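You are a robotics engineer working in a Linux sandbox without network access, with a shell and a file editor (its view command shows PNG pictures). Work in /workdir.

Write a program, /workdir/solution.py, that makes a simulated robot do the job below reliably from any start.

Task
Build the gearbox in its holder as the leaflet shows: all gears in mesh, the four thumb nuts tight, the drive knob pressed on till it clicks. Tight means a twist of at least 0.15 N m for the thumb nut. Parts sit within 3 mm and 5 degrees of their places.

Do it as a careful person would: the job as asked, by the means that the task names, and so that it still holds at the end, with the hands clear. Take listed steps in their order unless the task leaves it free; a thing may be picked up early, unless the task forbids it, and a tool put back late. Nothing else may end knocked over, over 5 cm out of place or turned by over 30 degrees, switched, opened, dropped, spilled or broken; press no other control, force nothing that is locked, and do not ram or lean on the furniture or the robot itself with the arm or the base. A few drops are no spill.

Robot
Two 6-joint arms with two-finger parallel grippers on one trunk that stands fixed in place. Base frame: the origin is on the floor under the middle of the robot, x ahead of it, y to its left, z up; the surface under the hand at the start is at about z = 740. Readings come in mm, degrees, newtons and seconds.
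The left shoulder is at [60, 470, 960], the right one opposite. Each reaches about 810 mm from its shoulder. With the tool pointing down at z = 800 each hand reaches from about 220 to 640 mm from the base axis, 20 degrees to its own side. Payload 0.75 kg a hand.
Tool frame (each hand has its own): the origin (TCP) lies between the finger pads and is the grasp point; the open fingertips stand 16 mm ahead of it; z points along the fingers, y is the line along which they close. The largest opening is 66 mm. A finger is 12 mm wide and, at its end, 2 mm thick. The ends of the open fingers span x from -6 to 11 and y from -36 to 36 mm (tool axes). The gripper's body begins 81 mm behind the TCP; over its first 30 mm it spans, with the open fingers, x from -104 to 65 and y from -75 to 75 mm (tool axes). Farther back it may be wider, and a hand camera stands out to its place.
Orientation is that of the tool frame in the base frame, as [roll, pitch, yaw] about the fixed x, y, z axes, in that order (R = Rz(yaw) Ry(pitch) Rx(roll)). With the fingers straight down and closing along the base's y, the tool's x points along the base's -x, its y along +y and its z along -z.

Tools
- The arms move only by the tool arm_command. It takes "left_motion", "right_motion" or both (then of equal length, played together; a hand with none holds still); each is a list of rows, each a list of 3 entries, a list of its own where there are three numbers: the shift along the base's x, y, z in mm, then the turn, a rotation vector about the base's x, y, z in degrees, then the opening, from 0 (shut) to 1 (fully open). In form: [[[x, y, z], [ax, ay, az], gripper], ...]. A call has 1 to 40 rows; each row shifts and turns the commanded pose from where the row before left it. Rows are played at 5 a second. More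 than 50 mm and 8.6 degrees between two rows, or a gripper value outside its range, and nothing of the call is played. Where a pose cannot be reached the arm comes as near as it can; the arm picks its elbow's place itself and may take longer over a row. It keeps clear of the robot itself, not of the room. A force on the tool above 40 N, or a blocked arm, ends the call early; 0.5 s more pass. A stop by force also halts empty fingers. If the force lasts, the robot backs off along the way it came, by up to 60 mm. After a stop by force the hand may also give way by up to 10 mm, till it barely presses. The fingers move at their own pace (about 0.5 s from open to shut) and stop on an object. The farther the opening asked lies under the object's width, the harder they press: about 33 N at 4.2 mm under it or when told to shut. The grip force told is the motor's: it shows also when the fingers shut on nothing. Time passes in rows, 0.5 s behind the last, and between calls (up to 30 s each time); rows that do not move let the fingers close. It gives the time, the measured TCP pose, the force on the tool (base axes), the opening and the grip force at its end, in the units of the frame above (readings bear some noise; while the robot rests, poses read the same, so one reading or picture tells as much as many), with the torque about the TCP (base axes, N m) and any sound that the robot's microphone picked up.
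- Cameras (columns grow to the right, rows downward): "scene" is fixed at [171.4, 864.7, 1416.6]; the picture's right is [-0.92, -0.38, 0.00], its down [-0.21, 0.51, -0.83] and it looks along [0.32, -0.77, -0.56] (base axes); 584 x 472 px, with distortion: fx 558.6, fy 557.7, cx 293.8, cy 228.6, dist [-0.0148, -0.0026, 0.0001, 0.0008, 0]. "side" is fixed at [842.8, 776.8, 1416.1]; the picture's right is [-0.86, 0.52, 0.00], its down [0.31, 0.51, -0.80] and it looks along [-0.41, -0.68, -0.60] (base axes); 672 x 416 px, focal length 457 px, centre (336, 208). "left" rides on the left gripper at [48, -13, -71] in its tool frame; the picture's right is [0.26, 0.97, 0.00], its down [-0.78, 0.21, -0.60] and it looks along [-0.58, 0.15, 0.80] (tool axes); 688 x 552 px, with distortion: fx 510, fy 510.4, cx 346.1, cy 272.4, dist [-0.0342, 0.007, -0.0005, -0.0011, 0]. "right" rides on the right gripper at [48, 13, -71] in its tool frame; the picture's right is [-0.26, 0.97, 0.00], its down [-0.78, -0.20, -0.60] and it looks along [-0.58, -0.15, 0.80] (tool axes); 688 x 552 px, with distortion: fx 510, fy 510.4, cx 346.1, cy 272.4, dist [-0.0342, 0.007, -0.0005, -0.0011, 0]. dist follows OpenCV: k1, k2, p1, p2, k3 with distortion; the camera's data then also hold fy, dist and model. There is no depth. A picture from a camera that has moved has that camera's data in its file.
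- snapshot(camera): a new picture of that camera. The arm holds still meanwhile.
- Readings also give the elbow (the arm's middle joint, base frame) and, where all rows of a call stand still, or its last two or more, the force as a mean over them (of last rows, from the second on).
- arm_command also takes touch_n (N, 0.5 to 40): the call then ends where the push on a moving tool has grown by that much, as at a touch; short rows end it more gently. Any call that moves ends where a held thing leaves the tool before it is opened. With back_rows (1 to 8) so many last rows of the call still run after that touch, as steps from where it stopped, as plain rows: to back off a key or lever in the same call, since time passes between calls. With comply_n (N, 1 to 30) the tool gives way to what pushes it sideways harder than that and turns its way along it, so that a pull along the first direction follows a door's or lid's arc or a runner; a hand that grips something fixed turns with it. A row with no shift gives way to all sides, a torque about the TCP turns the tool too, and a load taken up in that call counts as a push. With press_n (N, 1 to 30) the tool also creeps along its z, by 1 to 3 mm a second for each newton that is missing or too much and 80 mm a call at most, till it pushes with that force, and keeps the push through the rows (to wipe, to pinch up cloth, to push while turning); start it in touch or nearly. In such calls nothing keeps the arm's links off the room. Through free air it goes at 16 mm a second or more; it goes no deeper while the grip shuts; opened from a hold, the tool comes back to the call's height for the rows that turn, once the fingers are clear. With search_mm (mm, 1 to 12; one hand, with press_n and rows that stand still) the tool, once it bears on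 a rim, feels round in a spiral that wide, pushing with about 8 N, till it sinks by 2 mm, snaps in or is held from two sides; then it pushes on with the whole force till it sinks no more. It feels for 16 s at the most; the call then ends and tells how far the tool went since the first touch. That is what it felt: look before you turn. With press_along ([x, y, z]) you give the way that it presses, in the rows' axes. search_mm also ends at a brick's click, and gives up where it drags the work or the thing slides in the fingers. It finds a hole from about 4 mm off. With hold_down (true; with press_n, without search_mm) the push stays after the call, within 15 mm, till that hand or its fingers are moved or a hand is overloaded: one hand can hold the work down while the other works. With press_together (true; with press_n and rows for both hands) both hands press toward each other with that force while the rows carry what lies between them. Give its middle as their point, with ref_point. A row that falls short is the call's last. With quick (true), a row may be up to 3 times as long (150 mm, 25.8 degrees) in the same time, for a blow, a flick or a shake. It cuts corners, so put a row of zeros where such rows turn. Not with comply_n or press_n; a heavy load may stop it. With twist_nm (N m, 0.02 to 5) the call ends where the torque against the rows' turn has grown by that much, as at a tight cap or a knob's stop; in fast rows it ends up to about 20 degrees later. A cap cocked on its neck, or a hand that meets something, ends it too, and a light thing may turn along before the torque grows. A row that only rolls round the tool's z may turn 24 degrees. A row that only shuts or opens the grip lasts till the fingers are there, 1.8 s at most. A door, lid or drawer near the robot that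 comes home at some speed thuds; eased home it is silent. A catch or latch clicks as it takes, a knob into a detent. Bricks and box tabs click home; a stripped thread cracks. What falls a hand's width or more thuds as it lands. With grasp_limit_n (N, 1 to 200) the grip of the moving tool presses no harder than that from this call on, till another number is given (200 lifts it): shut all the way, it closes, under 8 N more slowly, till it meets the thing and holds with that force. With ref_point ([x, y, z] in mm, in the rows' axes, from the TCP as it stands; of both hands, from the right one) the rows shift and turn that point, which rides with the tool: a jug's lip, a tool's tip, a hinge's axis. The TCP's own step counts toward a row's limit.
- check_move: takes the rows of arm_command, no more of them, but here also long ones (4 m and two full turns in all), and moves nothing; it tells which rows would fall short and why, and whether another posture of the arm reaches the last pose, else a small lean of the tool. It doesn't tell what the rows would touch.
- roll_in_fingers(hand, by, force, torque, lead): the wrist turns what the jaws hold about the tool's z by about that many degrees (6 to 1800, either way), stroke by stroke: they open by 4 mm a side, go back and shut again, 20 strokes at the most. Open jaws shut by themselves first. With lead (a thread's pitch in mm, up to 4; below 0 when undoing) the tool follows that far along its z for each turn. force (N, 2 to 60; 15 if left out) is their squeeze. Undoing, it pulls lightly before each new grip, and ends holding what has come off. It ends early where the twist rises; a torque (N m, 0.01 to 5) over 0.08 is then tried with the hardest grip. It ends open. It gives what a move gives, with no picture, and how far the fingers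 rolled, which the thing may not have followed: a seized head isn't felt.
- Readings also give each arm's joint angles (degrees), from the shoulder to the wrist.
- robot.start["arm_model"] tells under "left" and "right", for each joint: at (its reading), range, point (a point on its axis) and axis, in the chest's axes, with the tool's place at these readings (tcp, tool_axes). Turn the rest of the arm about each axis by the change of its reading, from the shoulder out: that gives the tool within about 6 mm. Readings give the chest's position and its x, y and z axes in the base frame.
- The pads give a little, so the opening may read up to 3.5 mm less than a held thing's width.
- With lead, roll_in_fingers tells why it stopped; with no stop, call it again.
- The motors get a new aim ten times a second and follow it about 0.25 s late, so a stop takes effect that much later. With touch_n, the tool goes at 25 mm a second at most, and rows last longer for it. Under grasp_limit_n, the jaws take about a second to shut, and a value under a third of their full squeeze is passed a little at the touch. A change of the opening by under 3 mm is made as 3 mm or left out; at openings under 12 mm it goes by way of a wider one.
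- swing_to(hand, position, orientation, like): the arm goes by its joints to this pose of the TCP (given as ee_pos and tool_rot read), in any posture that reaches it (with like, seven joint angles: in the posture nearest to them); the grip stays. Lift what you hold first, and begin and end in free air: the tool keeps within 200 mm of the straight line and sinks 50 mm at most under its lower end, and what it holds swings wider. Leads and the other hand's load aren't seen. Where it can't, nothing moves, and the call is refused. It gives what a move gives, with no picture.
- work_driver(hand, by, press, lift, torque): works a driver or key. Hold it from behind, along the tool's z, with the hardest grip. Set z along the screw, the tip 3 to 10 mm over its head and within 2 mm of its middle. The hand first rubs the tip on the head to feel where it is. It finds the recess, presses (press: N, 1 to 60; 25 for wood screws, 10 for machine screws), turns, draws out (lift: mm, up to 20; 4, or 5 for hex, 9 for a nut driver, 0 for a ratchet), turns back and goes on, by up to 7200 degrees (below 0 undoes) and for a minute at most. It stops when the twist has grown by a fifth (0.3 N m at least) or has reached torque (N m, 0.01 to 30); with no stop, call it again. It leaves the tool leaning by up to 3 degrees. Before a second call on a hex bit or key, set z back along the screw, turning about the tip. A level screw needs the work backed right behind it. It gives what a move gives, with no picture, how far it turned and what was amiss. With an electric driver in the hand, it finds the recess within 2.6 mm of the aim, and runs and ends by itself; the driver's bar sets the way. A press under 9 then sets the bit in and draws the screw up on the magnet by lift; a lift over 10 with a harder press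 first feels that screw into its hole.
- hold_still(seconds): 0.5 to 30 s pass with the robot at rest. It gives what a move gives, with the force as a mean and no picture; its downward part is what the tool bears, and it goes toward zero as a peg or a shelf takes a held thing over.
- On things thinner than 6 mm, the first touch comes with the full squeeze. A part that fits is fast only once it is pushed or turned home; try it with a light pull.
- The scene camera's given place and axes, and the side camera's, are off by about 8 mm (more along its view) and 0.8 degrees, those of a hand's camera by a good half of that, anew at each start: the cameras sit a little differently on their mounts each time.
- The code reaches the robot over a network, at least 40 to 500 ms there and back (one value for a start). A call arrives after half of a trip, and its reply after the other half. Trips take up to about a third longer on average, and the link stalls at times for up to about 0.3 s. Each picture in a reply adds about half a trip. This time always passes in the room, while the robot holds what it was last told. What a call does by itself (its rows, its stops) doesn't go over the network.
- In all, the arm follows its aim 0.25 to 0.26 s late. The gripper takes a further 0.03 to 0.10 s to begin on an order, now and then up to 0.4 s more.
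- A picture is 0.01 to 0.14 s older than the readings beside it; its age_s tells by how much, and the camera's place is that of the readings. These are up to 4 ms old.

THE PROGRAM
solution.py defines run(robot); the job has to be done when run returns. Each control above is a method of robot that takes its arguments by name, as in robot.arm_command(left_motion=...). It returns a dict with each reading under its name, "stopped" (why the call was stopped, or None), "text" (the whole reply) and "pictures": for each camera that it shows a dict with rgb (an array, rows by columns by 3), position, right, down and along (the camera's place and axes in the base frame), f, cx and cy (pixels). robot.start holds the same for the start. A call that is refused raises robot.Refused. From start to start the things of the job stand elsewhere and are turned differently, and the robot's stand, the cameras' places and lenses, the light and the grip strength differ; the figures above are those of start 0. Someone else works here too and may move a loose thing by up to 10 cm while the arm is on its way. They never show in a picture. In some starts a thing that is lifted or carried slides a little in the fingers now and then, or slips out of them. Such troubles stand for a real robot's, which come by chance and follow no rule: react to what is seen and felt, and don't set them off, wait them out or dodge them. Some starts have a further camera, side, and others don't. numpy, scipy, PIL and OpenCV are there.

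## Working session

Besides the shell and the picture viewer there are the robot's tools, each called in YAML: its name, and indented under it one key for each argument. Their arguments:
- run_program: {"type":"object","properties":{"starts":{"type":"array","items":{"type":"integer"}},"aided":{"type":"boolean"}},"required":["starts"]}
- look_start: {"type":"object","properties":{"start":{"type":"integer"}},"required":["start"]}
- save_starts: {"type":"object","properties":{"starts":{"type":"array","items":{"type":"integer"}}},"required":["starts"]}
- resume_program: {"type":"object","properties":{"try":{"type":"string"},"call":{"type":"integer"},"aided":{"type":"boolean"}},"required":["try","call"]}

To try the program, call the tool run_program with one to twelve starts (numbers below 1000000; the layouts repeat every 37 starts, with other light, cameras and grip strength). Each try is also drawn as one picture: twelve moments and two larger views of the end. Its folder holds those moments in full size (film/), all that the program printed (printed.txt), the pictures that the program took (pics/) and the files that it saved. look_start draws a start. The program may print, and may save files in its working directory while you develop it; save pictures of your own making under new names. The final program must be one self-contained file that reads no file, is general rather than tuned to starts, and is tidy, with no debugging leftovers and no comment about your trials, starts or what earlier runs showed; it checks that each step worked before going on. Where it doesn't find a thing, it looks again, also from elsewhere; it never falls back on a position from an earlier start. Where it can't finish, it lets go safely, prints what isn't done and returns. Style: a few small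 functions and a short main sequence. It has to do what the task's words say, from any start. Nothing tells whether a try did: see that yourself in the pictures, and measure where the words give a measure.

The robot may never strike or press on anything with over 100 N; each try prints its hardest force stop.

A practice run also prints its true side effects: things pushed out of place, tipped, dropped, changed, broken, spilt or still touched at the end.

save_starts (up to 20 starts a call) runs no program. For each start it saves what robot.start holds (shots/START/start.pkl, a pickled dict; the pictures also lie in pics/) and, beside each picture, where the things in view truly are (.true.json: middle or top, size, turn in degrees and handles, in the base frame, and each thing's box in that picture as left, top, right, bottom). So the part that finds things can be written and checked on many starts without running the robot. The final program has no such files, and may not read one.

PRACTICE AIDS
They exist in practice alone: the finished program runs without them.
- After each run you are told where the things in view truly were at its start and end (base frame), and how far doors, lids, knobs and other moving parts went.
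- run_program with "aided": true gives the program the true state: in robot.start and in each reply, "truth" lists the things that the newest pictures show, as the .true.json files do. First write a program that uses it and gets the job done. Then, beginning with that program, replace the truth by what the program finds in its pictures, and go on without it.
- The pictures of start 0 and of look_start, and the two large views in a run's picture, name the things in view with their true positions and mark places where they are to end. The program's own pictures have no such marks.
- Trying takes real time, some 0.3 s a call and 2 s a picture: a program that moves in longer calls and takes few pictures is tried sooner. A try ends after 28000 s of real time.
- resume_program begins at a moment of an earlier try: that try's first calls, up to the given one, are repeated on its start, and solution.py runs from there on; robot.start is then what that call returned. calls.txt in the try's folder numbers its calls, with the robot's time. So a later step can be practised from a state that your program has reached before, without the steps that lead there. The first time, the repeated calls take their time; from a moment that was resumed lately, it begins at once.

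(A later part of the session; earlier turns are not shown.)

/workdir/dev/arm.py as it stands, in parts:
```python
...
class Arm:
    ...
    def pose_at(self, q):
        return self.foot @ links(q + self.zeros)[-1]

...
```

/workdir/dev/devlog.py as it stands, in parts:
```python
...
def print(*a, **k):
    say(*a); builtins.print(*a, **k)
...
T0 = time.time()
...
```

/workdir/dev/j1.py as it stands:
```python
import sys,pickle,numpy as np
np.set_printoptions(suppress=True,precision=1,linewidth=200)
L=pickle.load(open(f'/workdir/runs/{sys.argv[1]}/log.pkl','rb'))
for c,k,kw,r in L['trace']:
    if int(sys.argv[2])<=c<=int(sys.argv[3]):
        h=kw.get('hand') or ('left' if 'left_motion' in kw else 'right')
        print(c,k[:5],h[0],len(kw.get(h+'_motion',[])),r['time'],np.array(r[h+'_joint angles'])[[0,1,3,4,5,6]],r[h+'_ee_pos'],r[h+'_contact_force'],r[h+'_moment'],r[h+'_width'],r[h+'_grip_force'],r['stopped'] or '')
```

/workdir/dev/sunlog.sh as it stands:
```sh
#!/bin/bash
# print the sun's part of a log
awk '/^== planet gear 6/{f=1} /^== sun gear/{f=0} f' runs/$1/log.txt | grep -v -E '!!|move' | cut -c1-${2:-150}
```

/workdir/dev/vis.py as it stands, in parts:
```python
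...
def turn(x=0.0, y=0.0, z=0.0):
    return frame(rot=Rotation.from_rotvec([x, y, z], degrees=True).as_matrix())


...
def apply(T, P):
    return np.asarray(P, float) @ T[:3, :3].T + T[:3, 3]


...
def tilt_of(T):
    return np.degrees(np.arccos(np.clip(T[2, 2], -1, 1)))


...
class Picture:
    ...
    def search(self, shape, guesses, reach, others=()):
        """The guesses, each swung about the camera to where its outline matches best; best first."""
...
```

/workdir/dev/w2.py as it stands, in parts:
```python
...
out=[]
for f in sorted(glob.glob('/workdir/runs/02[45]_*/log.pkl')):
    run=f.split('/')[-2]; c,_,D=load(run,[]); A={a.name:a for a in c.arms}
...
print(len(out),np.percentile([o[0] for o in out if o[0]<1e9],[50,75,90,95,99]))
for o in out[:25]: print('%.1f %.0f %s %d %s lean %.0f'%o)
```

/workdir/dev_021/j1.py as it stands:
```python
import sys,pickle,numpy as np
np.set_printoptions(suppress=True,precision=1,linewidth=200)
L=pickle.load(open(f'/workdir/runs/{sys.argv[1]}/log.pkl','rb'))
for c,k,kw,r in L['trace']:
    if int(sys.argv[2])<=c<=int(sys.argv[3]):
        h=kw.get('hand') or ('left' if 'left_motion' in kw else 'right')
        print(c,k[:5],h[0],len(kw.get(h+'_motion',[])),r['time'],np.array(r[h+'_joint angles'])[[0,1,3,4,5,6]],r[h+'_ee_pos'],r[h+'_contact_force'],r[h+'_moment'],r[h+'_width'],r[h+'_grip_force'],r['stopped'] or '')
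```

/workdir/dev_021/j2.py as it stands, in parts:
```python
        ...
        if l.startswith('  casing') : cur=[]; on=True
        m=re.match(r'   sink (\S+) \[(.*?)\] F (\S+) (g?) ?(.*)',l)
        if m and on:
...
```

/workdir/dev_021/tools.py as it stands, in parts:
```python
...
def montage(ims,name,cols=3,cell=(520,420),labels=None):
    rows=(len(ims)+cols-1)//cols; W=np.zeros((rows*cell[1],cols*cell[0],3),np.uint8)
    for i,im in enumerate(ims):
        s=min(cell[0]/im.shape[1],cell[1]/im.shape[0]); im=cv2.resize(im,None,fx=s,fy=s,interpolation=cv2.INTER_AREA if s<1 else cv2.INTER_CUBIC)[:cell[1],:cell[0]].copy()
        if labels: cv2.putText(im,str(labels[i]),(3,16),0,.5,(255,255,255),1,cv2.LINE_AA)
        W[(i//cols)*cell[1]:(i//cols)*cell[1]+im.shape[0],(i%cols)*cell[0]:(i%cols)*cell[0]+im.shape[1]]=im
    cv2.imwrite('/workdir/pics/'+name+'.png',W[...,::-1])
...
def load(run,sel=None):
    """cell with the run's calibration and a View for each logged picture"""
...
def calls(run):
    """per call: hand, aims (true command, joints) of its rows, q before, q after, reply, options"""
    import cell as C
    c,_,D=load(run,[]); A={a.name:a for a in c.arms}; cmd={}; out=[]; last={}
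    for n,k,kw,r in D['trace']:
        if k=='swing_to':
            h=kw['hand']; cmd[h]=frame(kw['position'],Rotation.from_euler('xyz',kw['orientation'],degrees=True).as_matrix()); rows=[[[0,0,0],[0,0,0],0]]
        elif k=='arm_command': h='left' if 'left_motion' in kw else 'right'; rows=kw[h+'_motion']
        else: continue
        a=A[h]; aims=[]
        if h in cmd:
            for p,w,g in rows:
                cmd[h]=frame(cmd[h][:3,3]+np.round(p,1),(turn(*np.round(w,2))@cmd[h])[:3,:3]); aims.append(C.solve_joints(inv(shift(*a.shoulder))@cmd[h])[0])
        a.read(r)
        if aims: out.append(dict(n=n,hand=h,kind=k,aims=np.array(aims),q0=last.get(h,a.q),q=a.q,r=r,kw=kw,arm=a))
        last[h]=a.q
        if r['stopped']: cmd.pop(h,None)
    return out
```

```bash
cd /workdir; for r in 024_start0 025_start33; do echo "#### $r"; dev/sunlog.sh $r 130 | awk '/in hand/{n++} n>=1' | grep -v -E '^   line|pic ' | head -75; done
```

```text
#### 024_start0
  in hand [-0.3   0.23 -0.53  0.5   0.43 -0.07] share 0.73 7 width 6.7
  in hand [-0.04 -0.   -0.02 -0.14 -0.02  0.3 ] share 0.80 7 width 6.7
  casing [ 0.76  0.17  0.64  0.04 -0.02 -0.13] share 0.78 108
  core [-0.12  0.1  -0.37 -0.03 -0.03  0.11] [  1.22   0.36  18.23  -0.04  -0.01 -53.72] share 0.85 61
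   sink 11.1 [ 1.66  0.5  26.08  0.17 -0.2  -0.31] F 2.9 
   sink 6.0 [ 2.65  1.   24.68  0.29 -0.39 -0.29] F 2.7 
   spiral 1.6 [-0.27  0.7  19.36 -0.26  0.37 -0.01] F 1.9
   sink 2.5 [-0.34  0.59 16.16 -0.3   0.39  0.08] F 0.7 
   sink 5.2 [ 1.15 -0.13 11.97 -0.36  0.45 -0.75] F 0.9 
   sink 3.9 [ 1.28 -0.14 11.88 -0.43  0.43 -0.72] F 2.7 
   spiral 1.6 [ 2.17  0.82 11.48 -0.61  0.09 -0.11] F 3.4
   spiral 2.2 [ 1.67 -0.71 11.88 -1.05  0.3   0.21] F 2.3
   spiral 2.8 [ 1.92 -1.11 11.37 -1.12  0.32  0.35] F 4.4
  stuck at 12.0
  in hand [ 0.32 -0.09  0.16 -0.88 -3.37  2.2 ] share 0.73 7 width 6.7
  casing [ 0.45  0.63  0.88  0.02 -0.02  0.04] share 0.69 111
  core [ 0.22  0.01 -0.6  -0.03 -0.   -3.24] [  1.35   0.18  18.    -0.03   0.01 -56.97] share 0.83 65
   sink 21.3 [ 1.09 -0.31 17.87 -0.7  -0.25 -1.5 ] F -0.2 
   sink 12.3 [ 3.54  2.   24.08 -0.04 -0.65 -1.83] F 2.4 
   sink 4.5 [ 3.02  1.64 16.67 -0.47 -0.26 -1.67] F 1.5 
   sink 4.5 [ 2.96  0.97 17.28 -0.52 -0.25 -1.81] F 3.2 
   spiral 1.6 [ 1.87  0.5  25.07 -1.37 -0.54  0.05] F 3.5
   spiral 2.2 [ 1.35 -0.38 24.88 -1.8  -0.46  0.28] F 2.5
   spiral 2.8 [ 0.52 -2.11 13.87 -2.08  0.06  0.14] F 1.1
   sink 4.5 [ 2.69 -1.57 10.81 -2.13 -0.57  0.6 ] F 8.7 
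   sink 2.7 [ 3.83 -0.86 10.35 -2.32 -1.28  0.91] F 10.4 
  stuck at 11.2
  in hand [-0.75  0.06  0.5   0.76  7.72  1.66] share 0.73 7 width 6.4
  casing [ 0.1  -0.1  -0.03  0.01 -0.01 -0.16] share 0.29 163
  core [-0.11 -0.01 -0.11 -0.   -0.01  0.08] [  1.29   0.27  18.49  -0.01  -0.01 -56.88] share 0.42 95
   sink 5.6 [ 0.52 -0.56 22.13  0.   -0.59 -0.15] F 1.8 
   sink 4.5 [-0.02 -1.4  16.01 -0.41 -0.05 -0.22] F 0.9 
   sink 12.8 [ 5.04  2.61 20.49 -0.13 -0.59 -1.03] F 5.1 
   sink 4.5 [ 7.57  3.47 20.22 -0.02 -1.1  -0.88] F 5.4 
   spiral 1.6 [ 0.86 -1.12 14.77 -2.26  0.37  0.12] F 2.7
   sink 4.5 [ 0.33 -1.45 12.46 -2.35  0.5   0.17] F 3.7 
   sink 4.4 [ 1.6  -1.06 11.98 -2.37  0.44  0.11] F 4.8 
   spiral 2.2 [ 2.24 -0.56 12.07 -2.52  0.47  0.22] F 3.3
   spiral 2.8 [ 4.12 -0.12 11.71 -2.52 -0.    0.19] F 8.9
  stuck at 11.7
  in hand [ 0.33  0.03  0.47  0.2  -1.66 -0.15] share 0.79 7 width 6.4
  casing [ 0.56  0.76  0.67  0.02 -0.01  0.12] share 0.62 132
  core [-0.12 -0.04 -0.48  0.    0.   -3.53] [  1.26   0.26  18.12   0.01   0.   -60.5 ] share 0.97 58
sun gear: it lies badly in the fingers
== setback 1: call 453 t 795 cpu 94 real 1699
   sink 4.5 [-1.04  0.31  3.72  0.14  0.35 -0.16] F 1.3 g
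   sink 4.2 [ 0.85 -0.19  0.05  0.   -0.2  -0.13] F 2.3 g
  see sun gear [ 1.76  1.13 -0.62  0.05 -0.05 -0.36] share 0.80 seen 1.00
  grip left merit -6.3 lean 20 swing 27 [353.97 152.6  739.38]
  at pick [ 0.44 -0.01  0.97  0.25  0.05  0.72] F 1.6
  in hand [ 0.55 -0.37 -0.26 -0.   -0.07 -0.03] share 0.74 7 width 6.7
  in hand [-0.35 -0.03  0.23  0.09 -0.06  0.22] share 0.74 7 width 6.7
  casing [ 0.33  0.48  0.68 -0.01 -0.03  0.08] share 0.64 207
  core [ 0.31 -0.7  -0.22  0.05  0.04 -0.44] [  0.8   -0.35  18.38   0.06   0.01 -60.94] share 0.86 95
   sink 10.9 [ 0.13  0.76 21.68  0.58 -0.46  1.05] F -1.2 
   sink 4.5 [ 0.3   1.23 18.36  0.85 -0.52  1.  ] F -0.3 
   sink 2.5 [ 0.48  1.33 16.35  0.95 -0.49  1.01] F 1.2 
   sink 5.3 [ 0.01 -0.82 12.45  0.61 -0.57  1.95] F -0.2 
   sink 4.3 [-0.25 -1.48 11.97  0.58 -0.65  1.96] F 2.9 
   spiral 1.6 [-1.41  2.43  1.74  1.79 -0.71  0.3 ] F 0.9
  see sun gear [ 0.39  1.04 -0.05  0.2   0.17 -0.81] share 0.71 seen 0.82
  casing [ 0.39 -0.    0.37  0.   -0.01  0.19] share 0.75 897
  core [-0.21  0.14  0.01  0.   -0.   -0.  ] [-0.35  1.14 47.41  0.   -0.   25.43] share 0.68 50
#### 025_start33
  in hand [ 0.39  0.22 -1.1   0.19  0.29  0.25] share 0.77 7 width 6.7
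  in hand [-0.04  0.03  0.01  0.26  0.1  -0.05] share 0.72 15 width 6.7
  casing [ 0.35 -0.27  0.57 -0.01 -0.05  0.31] share 0.63 147
  core [ 0.15  0.51 -0.14 -0.04  0.03  0.7 ] [ 0.18  0.74 18.46 -0.04  0.01 55.05] share 1.00 24
   sink 5.5 [ 0.1   0.79 23.03  0.25 -0.1   0.18] F 1.7 
   sink 4.5 [-1.62  1.11 16.4   0.33  0.6   0.17] F 0.2 
   sink 5.1 [ 0.2   0.18 12.11 -0.1   0.35  0.69] F 1.2 
   sink 4.0 [ 0.92  1.08 11.18  0.02  0.37  0.86] F 3.8 
   spiral 1.6 [ 1.79 -0.66 11.25  0.36  0.48  0.3 ] F 3.9
   spiral 2.2 [ 1.26 -0.75 11.31  0.48  0.87  0.32] F 4.2
   spiral 2.8 [ 2.07  0.03 11.52  0.61  0.93  0.11] F 3.0
  stuck at 12.1
  in hand [ 0.07 -0.02 -0.04  0.08 -0.48  0.99] share 0.76 7 width 6.7
  casing [ 0.36  0.22  0.41  0.05 -0.01  0.35] share 0.66 126
  core [ 0. -0.  0.  0.  0.  0.] [ 0.18  0.74 18.6   0.    0.   55.05] share 0.00 11
   sink 6.8 [-0.15  0.28 20.24  0.14  0.1  -0.02] F 1.1 
   sink 3.1 [-0.59 -0.31 17.04 -0.05  0.33  0.  ] F 1.4 
   sink 5.8 [ 0.74  0.51 12.56 -0.03  0.3  -0.35] F 2.0 
   sink 4.5 [ 0.58  0.65 11.45  0.05  0.37 -0.29] F 3.1 
   spiral 1.6 [ 1.46 -0.18 11.34 -0.12  0.3  -0.01] F 4.8
   spiral 2.2 [ 1.89 -0.38 11.12 -0.15  0.38  0.16] F 3.6
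   spiral 2.8 [ 1.64 -0.77 10.89  0.04  0.61  0.15] F 6.5
  stuck at 11.3
  in hand [-0.1   0.05  0.23  0.23 -2.72  2.75] share 0.72 15 width 6.5
  casing [ 0.58  0.57  0.68  0.03 -0.    0.07] share 0.60 141
  core [-0.28 -0.52 -0.08  0.02 -0.01  0.23] [ 0.45  0.22 18.52  0.02  0.   55.28] share 0.81 16
   sink 5.5 [ 0.66  0.56 21.37  0.33 -0.19  0.11] F 1.9 
   sink 4.3 [ 0.87  1.18 17.45  0.45 -0.05  0.19] F 1.0 
   sink 4.8 [ 0.14  0.82 12.21  0.28  0.16  1.  ] F 1.0 
   sink 4.1 [ 0.55  0.73 11.5   0.34  0.14  1.01] F 3.6 
   spiral 1.6 [ 0.82 -0.03 11.3   0.75  0.27  0.17] F 3.7
   spiral 2.2 [ 1.56 -1.07 10.91  0.66  0.25  0.1 ] F 3.3
   spiral 2.8 [ 1.18 -2.26 11.    0.75  0.5  -0.13] F 4.9
  stuck at 11.7
  in hand [ 0.05 -0.06  0.23 -0.73 -1.51  1.44] share 0.72 7 width 6.5
  casing [ 0.31  0.64  0.51  0.02 -0.    0.03] share 0.60 148
  core [-0.39 -0.37 -0.39  0.   -0.01  0.06] [ 0.53 -0.31 18.21  0.   -0.   55.34] share 0.00 11
   sink 5.3 [-0.06  0.52 21.1   0.32 -0.06  0.04] F 1.9 
   sink 4.0 [-0.32  1.14 17.17  0.43  0.17  0.04] F 1.3 
   sink 5.7 [ 1.72  1.12 12.15  0.32 -0.16  0.49] F 2.6 
   sink 4.1 [ 2.49  1.26 11.36  0.35 -0.32  0.48] F 6.2 
   spiral 1.6 [ 1.55 -0.15 11.37  0.48  0.1  -0.38] F 4.3
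   spiral 2.2 [ 1.73 -0.21 11.47  0.15  0.14  0.3 ] F 5.4
   spiral 2.8 [ 2.19 -0.58 11.47  0.06  0.26  0.3 ] F 5.2
  stuck at 12.0
  in hand [-0.03 -0.04 -0.01 -0.09  0.26  0.97] share 0.75 7 width 6.5
  casing [ 0.06  0.59  0.14 -0.   -0.03  0.13] share 0.65 192
  core [-0.31 -0.17 -0.13 -0.   -0.01 -1.52] [ 0.41 -0.13 18.47  0.   -0.01 53.76] share 0.86 37
   sink 7.0 [ 1.94  0.36 21.51  0.13 -0.51  0.03] F 2.6 
   sink 4.4 [ 2.26  0.37 18.6   0.17 -0.56  0.04] F 2.4 
   sink 2.5 [ 1.28  0.2  15.08  0.12 -0.2   0.05] F 2.4 
   sink 2.5 [ 1.5   0.1  12.18  0.07 -0.13  0.04] F 1.3 
   sink 4.1 [ 1.92  0.13 11.88  0.08 -0.2   0.04] F 3.8 
   spiral 1.6 [ 1.25  0.03 11.77  0.14  0.11 -0.13] F 4.5
   spiral 2.2 [ 0.95 -0.74 11.66 -0.09  0.34  0.13] F 3.7
   spiral 2.8 [ 1.6  -0.88 11.64  0.03  0.36  0.08] F 4.2
  stuck at 11.8
sun gear: it does not go in
== setback 3: call 514 t 1151 cpu 98 real 2114
   sink 4.5 [ 1.09 -0.17  6.87  0.04 -0.15  0.03] F 3.2 g
   sink 4.5 [ 1.4   0.07  2.86  0.07 -0.17  0.03] F 2.5 g
   sink 3.4 [ 1.07  0.06  0.15  0.06 -0.14  0.08] F 2.4 g
  see sun gear [ 1.14  0.09  0.2   0.02  0.   -0.45] share 0.84 seen 1.00
  grip right merit -5.3 lean 15 swing -2 [369.73   1.38 740.2 ]
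  at pick [-1.43 -0.52 -0.78  0.04 -0.28 -0.21] F 3.5
  in hand [ 0.19  0.25 -0.8   0.26  0.1  -0.04] share 0.78 7 width 6.7
  in hand [-0.07  0.01  0.07 -0.17  0.02 -0.01] share 0.81 7 width 6.7
  casing [ 0.15  0.7   0.47  0.04 -0.08  0.05] share 0.74 265
  core [ 0.23 -0.16 -0.07 -0.01  0.04 -0.42] [ 0.68 -0.04 18.53 -0.03  0.03 53.34] share 0.80 79
   sink 3.0 [ 1.7   0.64 22.52  0.28 -0.69  0.16] F 2.1 
   sink 4.5 [ 1.16  0.86 18.42  0.32 -0.4   0.21] F 2.9 
   sink 2.5 [ 1.35  0.83 16.71  0.31 -0.37  0.21] F 2.7 
   sink 7.8 [-1.06  0.74 11.62  0.03  0.17  1.09] F 2.1 
   sink 3.5 [-0.28  0.71 11.42  0.06  0.04  1.08] F 3.4 
   spiral 1.6 [ 0.8  -0.62 11.25  0.09 -0.   -0.13] F 5.5
```

```bash
cd /workdir/dev && cat > w3.py <<'E'
from tools import *
from cell import *
import glob,re
rows=[]
for f in sorted(glob.glob('/workdir/runs/02[45]_*/log.pkl')):
    run=f.split('/')[-2]; C=calls(run); D=pickle.load(open(f,'rb'))
    L=[l for l in open(f.replace('log.pkl','log.txt')) if l.startswith(('   spiral','   sink','== '))]
    sp=[]; last=None
    for i,l in enumerate(L):
        if l.startswith('   spiral'):
            v=np.array(re.search(r'\[(.*?)\]',l).group(1).split(),float); p=np.array(re.search(r'\[(.*?)\]',L[i-1]).group(1).split(),float)
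            nxt=next((x for x in L[i:] if x.startswith('== ') and 'setb' not in x and 'not' not in x),'== ?')
            sp.append((float(l.split()[1]),p,v,nxt[3:9]))
    cs=[c for c in C if len(c['aims'])==18 and c['kind']=='arm_command' and np.ptp(c['aims'],axis=0)[:5].max()<6 and (np.diff(np.sign(np.diff(c['aims'][:16,0])))!=0).sum()>=3]
    if len(cs)!=len(sp): print(run,len(cs),len(sp)); continue
    for c,(r,p,v,name) in zip(cs,sp):
        a=c['arm']; T=a.pose_at(c['q']); T0=a.pose_at(c['q0'])
        if p[2]-v[2]>0.9: continue
        pt=np.array([0,0,13.])+T[:3,:3].T@[0,0,-(33 if name[:3]=='sun' else 15)]
        d=(apply(T,pt)-apply(T0,pt))[:2]; e=(v-p)[:2]
        if np.hypot(*e)<0.6: continue
        ang=np.degrees(np.arctan2(d[1],d[0])-np.arctan2(e[1],e[0]))
        w=turn(z=ang)[:2,:2]@v[:2]; rad=turn(z=-c['q'][0])[:2,:2]@w
        rows.append((a.side,r,*w,*rad,180-tilt_of(T)))
        if name[:3] in('sun','mid'): print(run,name,a.name,r,'base',w,'radial',rad,'lean %.0f'%(180-tilt_of(T)),'|d| %.1f %.1f'%(np.hypot(*d),np.hypot(*e)))
R=np.array(rows)
for s in(1,-1):
    for r in (1.6,2.2,2.8):
        m=R[(R[:,0]==s)&(R[:,1]==r)]
        if len(m): print(s,r,len(m),m[:,2:6].mean(0),m[:,2:6].std(0))
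E
python3 w3.py
```

```text
024_start0 9 15
024_start1 10 19
024_start10 13 19
024_start13 56 58
024_start15 3 4
024_start16 5 9
024_start17 3 7
024_start3 11 15
024_start8 5 6
024_start9 5 6
025_start19 4 5
025_start20 9 10
025_start22 9 13
025_start23 5 7
025_start26 15 27
025_start30 6 10
025_start33 13 28
025_start34 7 10Traceback (most recent call last):
  File "/workdir/dev/w3.py", line 29, in <module>
    m=R[(R[:,0]==s)&(R[:,1]==r)]
         ~^^^^^
IndexError: too many indices for array: array is 1-dimensional, but 2 were indexed
```

```bash
cd /workdir/dev && sed -i "s/    cs=\[c for c in C if .*/    cs=[c for c in C if 18<=len(c['aims'])<=26 and c['kind']=='arm_command' and not c['kw'].get('quick') and np.linalg.norm((c['arm'].pose_at(c['q'])-c['arm'].pose_at(c['q0']))[:3,3])<22 and np.ptp(c['aims'],axis=0)[5]<40]/" w3.py && python3 w3.py
```

```text
024_start0 sun ge right 1.6 base [1.55 1.72] radial [ 2.32 -0.04] lean 35 |d| 1.3 1.3
024_start0 sun ge right 2.2 base [1.81 0.04] radial [ 1.22 -1.34] lean 35 |d| 1.6 1.6
024_start0 sun ge right 1.6 base [1.83 0.64] radial [ 1.63 -1.04] lean 32 |d| 1.2 1.2
024_start0 sun ge right 2.2 base [ 1.4  -0.13] radial [ 0.76 -1.18] lean 32 |d| 1.0 1.0
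024_start0 sun ge right 2.2 base [2.29 0.28] radial [ 1.64 -1.62] lean 39 |d| 0.8 0.8
024_start0 sun ge right 2.8 base [3.91 1.3 ] radial [ 3.46 -2.24] lean 39 |d| 1.9 1.9
024_start1 sun ge left 2.8 base [-0.12  0.51] radial [-0.46  0.26] lean 6 |d| 2.0 2.0
024_start1 sun ge left 1.6 base [-0.39 -0.92] radial [ 0.42 -0.91] lean 6 |d| 0.7 0.7
024_start1 sun ge left 2.2 base [ 0.74 -1.46] radial [ 1.58 -0.44] lean 6 |d| 1.3 1.3
024_start1 sun ge left 2.8 base [-0.25 -0.65] radial [ 0.31 -0.63] lean 6 |d| 1.3 1.3
024_start1 sun ge left 1.6 base [-0.16 -1.69] radial [ 1.14 -1.27] lean 6 |d| 0.6 0.6
024_start1 sun ge left 2.2 base [-0.24 -2.29] radial [ 1.52 -1.73] lean 6 |d| 0.6 0.6
024_start16 sun ge left 2.8 base [ 1.15 -1.48] radial [ 1.81 -0.5 ] lean 15 |d| 1.2 1.2
024_start9 sun ge left 1.6 base [ 2.31 -1.65] radial [2.8  0.49] lean 30 |d| 1.4 1.4
025_start20 sun ge left 1.6 base [0.6 0.5] radial [0.09 0.78] lean 14 |d| 0.9 0.9
025_start22 sun ge left 1.6 base [ 0.69 -0.27] radial [0.69 0.26] lean 20 |d| 2.3 2.4
025_start22 sun ge left 2.8 base [0.59 0.62] radial [0.04 0.85] lean 20 |d| 1.2 1.3
025_start33 sun ge right 1.6 base [1.8  0.64] radial [ 1.78 -0.68] lean 30 |d| 2.0 1.9
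025_start33 sun ge right 2.8 base [1.57 1.35] radial [2.07 0.01] lean 30 |d| 1.1 1.1
025_start33 sun ge right 1.6 base [1.23 0.81] radial [ 1.46 -0.2 ] lean 30 |d| 1.2 1.2
025_start33 sun ge right 1.6 base [0.57 0.59] radial [0.82 0.09] lean 27 |d| 0.8 0.8
025_start33 sun ge right 2.2 base [1.83 0.47] radial [ 1.71 -0.81] lean 27 |d| 1.3 1.3
025_start33 sun ge right 2.8 base [ 2.48 -0.59] radial [ 1.53 -2.04] lean 27 |d| 1.3 1.2
025_start33 sun ge right 1.6 base [1.37 0.73] radial [ 1.5 -0.4] lean 26 |d| 1.7 1.7
025_start33 sun ge right 1.6 base [1.   0.75] radial [ 1.24 -0.13] lean 26 |d| 0.7 0.7
025_start33 sun ge right 2.2 base [ 1.2  -0.08] radial [ 0.83 -0.88] lean 26 |d| 0.8 0.8
025_start33 sun ge right 2.8 base [1.82 0.17] radial [ 1.44 -1.12] lean 26 |d| 0.7 0.7
025_start33 sun ge right 1.6 base [ 1.01 -0.1 ] radial [ 0.67 -0.76] lean 16 |d| 1.8 1.7
025_start34 sun ge right 1.6 base [1.49 0.67] radial [ 1.52 -0.61] lean 15 |d| 0.8 0.8
1 1.6 27 [ 0.86 -0.91  1.25 -0.16] [0.65 0.5  0.64 0.49]
1 2.2 18 [ 0.84 -1.19  1.43 -0.4 ] [0.83 0.84 0.88 0.72]
1 2.8 15 [ 0.67 -1.03  1.21 -0.38] [0.86 0.81 0.86 0.76]
-1 1.6 19 [ 1.03  0.64  1.18 -0.29] [0.66 0.63 0.78 0.46]
-1 2.2 13 [ 1.48  0.44  1.35 -0.78] [0.56 0.86 0.58 0.82]
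-1 2.8 10 [ 1.6   0.42  1.48 -0.85] [1.21 0.9  0.8  1.2 ]
```

```bash
cd /workdir/dev && cat > w1.py <<'E'
from tools import *
import sys
names=sys.argv[1].split(','); off=int(sys.argv[2]) if len(sys.argv)>2 else 0
ims=[];lab=[]
for s in (0,1,8,9,20,22,25,29,30,32):
    D=pickle.load(open(f'/workdir/runs/026_start{s}/log.pkl','rb'))
    for n,first,p,h,lean in D['notes']:
        if any(n.startswith(k) for k in names):
            im=cv2.imdecode(D['log'][first+off]['pic']['rgb'],1)
            ims.append(np.clip(im[::-1,::-1]*1.2,0,255).astype(np.uint8)[150:450,170:520]); lab.append(f'{s} {n[:6]} {first} h{h}')
montage(ims,'a',8,(210,180),lab)
E
python3 w1.py planet
```

```text
(no output)
```

View /workdir/pics/a.png

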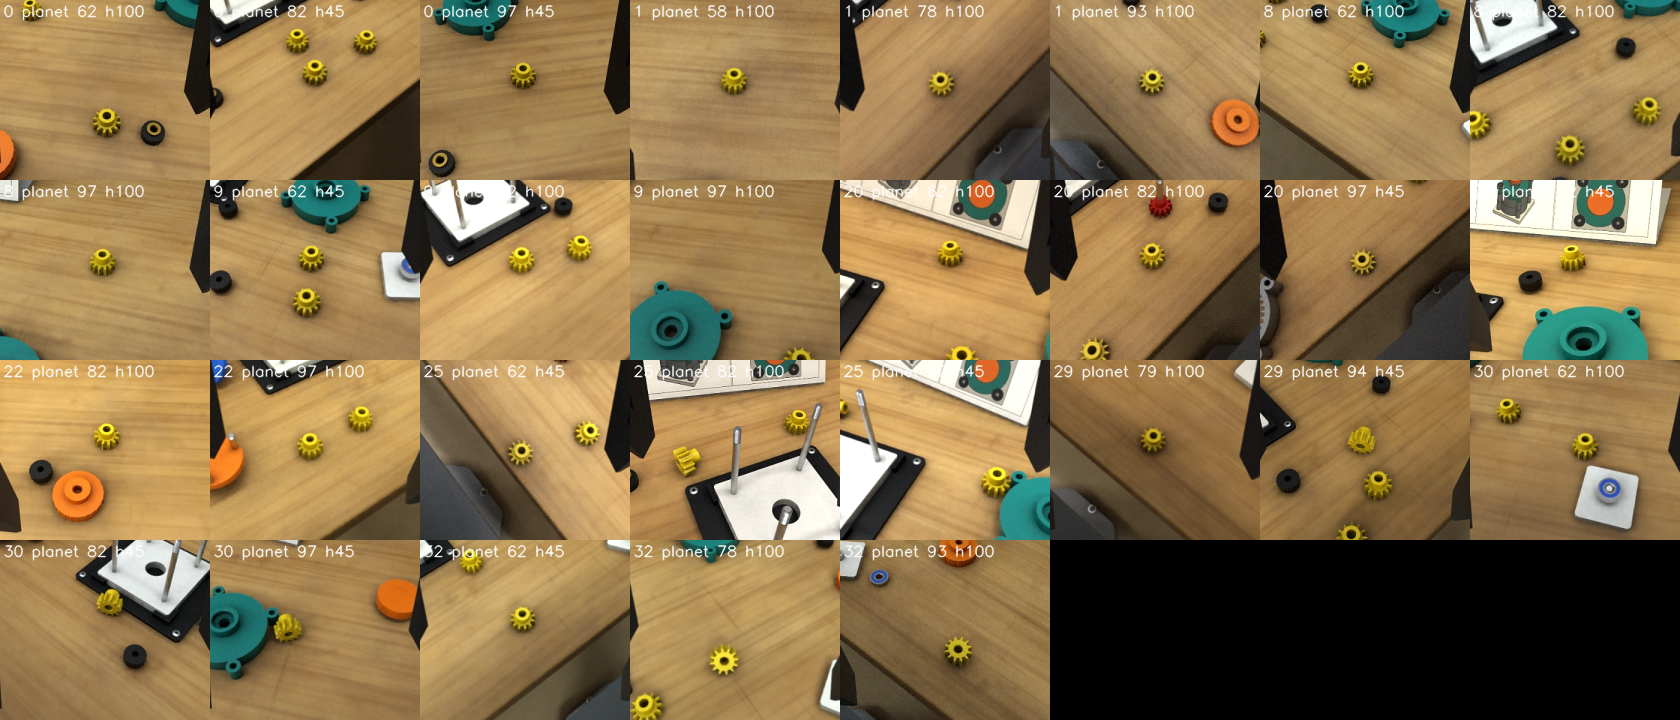

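```bash
cd /workdir; dev/sunlog.sh 025_start26 140 | awk '/pic 103/{f=1} f' | head -48; cd dev; python3 j1.py 025_start26 488 504 | cut -c1-220
```

```text
  [pic 103 call 491 t 934]
  in hand [-0.06  0.02  0.08 -0.02  0.01  0.04] share 0.80 7 width 6.7
  casing [-0.84 -0.66  0.46 -0.01  0.    0.  ] share 0.66 238
  core [-0.1   0.23 -0.18 -0.03  0.02  3.02] [  -0.59   -0.01   18.42   -0.      0.04 -121.98] share 0.89 111
   line [0.19 0.43] [-0.07 -0.05 -0.01] h 4.4 F -1.3
   sink 3.4 [ 0.01 -0.41 18.34  0.01  0.27  0.04] F 1.2 
   sink 2.5 [-0.8  -0.78 11.66 -0.16  0.5  -0.03] F 5.1 
   line [1.13 0.06] [ 0.16 -0.5   0.03] h 0.1 F 5.1
   line [0.28 0.26] [-0.05 -0.22  0.07] h 14.4 F -3.1
   sink 13.4 [-0.17 -0.53 12.14  0.27  0.11 -0.18] F 0.2 
   sink 4.0 [ 0.3  -0.07 11.64  0.35  0.04 -0.19] F 7.8 
   spiral 1.6 [-0.47 -0.46 11.05  0.23  0.25  0.03] F 1.7
   spiral 2.2 [ 0.61 -0.82  9.26  0.3   0.15  0.1 ] F 6.7
  [pic 104 call 500 t 955]
  in hand [-0.6   0.1   1.52 -0.24 -3.72  4.33] share 0.79 7 width 6.7
   spiral 2.8 [-1.81 -0.98  3.91  3.1  -0.44  0.54] F 1.7
  [pic 105 call 502 t 962]
  in hand [-0.26  0.08  0.6   0.09 -1.49  3.33] share 0.79 7 width 6.7
   sink 3.0 [-4.67 -4.32  2.46  0.43 -0.65  0.04] F 1.1 g
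  stuck at 2.9
  [pic 106 call 505 t 968]
  in hand [ 0.13  0.    0.11 -0.38 -1.61 -0.15] share 0.73 7 width 6.7
  casing [ 0.15 -0.52 -0.62 -0.   -0.01  0.06] share 0.21 356
  core [ 0.19 -0.18  0.12  0.01  0.    0.09] [  -0.84   -0.08   18.72    0.01   -0.01 -121.89] share 0.22 156
sun gear: it lies badly in the fingers
== setback 2: call 505 t 968 cpu 107 real 1767
   sink 4.5 [ 0.35  0.43  4.89 -0.07 -0.03  0.14] F 2.6 g
   sink 4.5 [ 0.34  0.45  1.29  0.11 -0.1   0.12] F 7.9 g
   sink 2.5 [ 0.58  0.93  1.29  0.22 -0.13  0.14] F 9.7 g
   spiral 1.6 [ 0.75  0.65  1.2   0.13 -0.1   0.15] F 6.3
   spiral 2.2 [ 1.44  0.66  0.98  0.04 -0.34  0.44] F 6.8
  [pic 107 call 517 t 996]
  see sun gear [ 5.95 11.33  0.1  -0.02 -0.02 -2.78] share 0.25 seen 1.00
sun gear: it is not where it was
== setback 3: call 517 t 996 cpu 108 real 1820
  [pic 108 call 519 t 998]
  [pic 109 call 521 t 1001]
  see sun gear [ 0.01  0.03 -0.15 -0.   -0.    0.31] share 0.82 seen 1.00
  grip right merit -6.1 lean 20 swing 26 [ 340.99 -124.03  739.76]
   line [-0.92 -0.04] [-0.07  0.11  0.07] h 7.0 F 2.3
  at pick [-1.45 -0.28 -0.2   0.14 -0.33  0.05] F 3.1
  [pic 110 call 527 t 1012]
  in hand [-0.05  0.36 -0.17 -0.41 -0.26 -0.22] share 0.70 15 width 6.3
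  [pic 111 call 530 t 1017]
  in hand [-0.06  0.   -0.08  0.24  0.15 -0.08] share 0.75 7 width 6.3
  casing [ 0.19  0.01 -0.17 -0.02  0.   -0.39] share 0.19 223
  core [ 0.88  0.18  0.15 -0.01  0.04 -0.53] [  -0.9    -0.86   18.75    0.03    0.03 -122.51] share 0.29 86
   line [-1.03  0.49] [0.   0.31 0.19] h 6.2 F 3.3
488 arm_c r 26 930.6 [42.7 55.4 39.8 -3.4 68.7 10.9] [534.1, -47.6, 862.0] [5.5, 2.4, 10.0] [-0.13, 0.13, -0.09] 6.7 30.0 
490 arm_c r 7 933.9 [42.7 54.8 36.3 -3.4 72.6 10.6] [534.9, -47.5, 886.9] [-1.7, -1.3, -4.2] [0.2, -0.11, 0.02] 6.7 29.6 
492 arm_c r 7 937.5 [ 40.9  60.5  26.9   3.   80.  -16.1] [531.9, -47.0, 875.2] [-13.6, -11.2, -1.3] [0.15, -0.19, -0.01] 6.7 30.2 
493 arm_c r 3 938.8 [ 40.9  61.4  26.3   3.1  80.3 -16.1] [531.5, -47.3, 868.5] [-0.5, -1.0, 1.2] [-0.1, 0.03, 0.0] 6.7 30.0 
494 arm_c r 3 940.1 [ 40.9  61.4  27.4   3.1  79.5 -16.1] [530.9, -47.5, 861.8] [5.8, 4.5, 5.1] [-0.09, 0.16, 0.01] 6.7 29.9 
495 arm_c r 3 941.5 [ 40.9  59.6  28.4   3.1  78.6 -16.1] [532.9, -46.0, 876.2] [-3.0, -2.8, -3.1] [0.12, -0.18, 0.02] 6.7 29.9 
496 arm_c r 7 943.6 [ 40.9  60.3  29.6   3.2  77.8 -16.1] [531.2, -47.6, 862.3] [-12.6, -11.0, 0.2] [0.2, -0.1, -0.03] 6.7 30.2 
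497 arm_c r 3 945.0 [ 40.9  60.4  29.5   3.2  77.7 -16.1] [531.6, -47.2, 861.8] [2.4, 2.4, 7.8] [-0.23, 0.11, -0.06] 6.7 30.4 
498 arm_c r 18 949.3 [ 40.9  60.6  29.3   3.3  78.  -16.3] [531.0, -47.5, 861.2] [-11.0, -10.9, 1.7] [0.09, -0.24, -0.01] 6.7 29.7 
499 arm_c r 26 955.2 [ 40.8  60.6  29.5   3.3  77.6 -16.5] [532.0, -47.9, 859.4] [-2.1, -3.9, 6.7] [-0.01, -0.11, -0.07] 6.7 29.6 
501 arm_c r 26 962.4 [ 40.8  61.5  28.9   3.4  78.4 -12.5] [530.0, -49.3, 852.5] [2.3, 3.1, 1.7] [-0.18, 0.09, 0.01] 6.7 29.7 
503 arm_c r 3 965.1 [41.9 68.4 15.2  0.  88.1 -7.1] [526.9, -50.2, 850.6] [-3.1, -3.1, 1.1] [0.28, -0.25, 0.03] 6.7 30.0 
504 arm_c r 9 967.7 [42.  65.9 14.3  0.1 91.1 -7.1] [523.6, -52.3, 882.1] [5.6, 5.3, -4.2] [0.0, -0.06, -0.02] 6.7 29.7 
```

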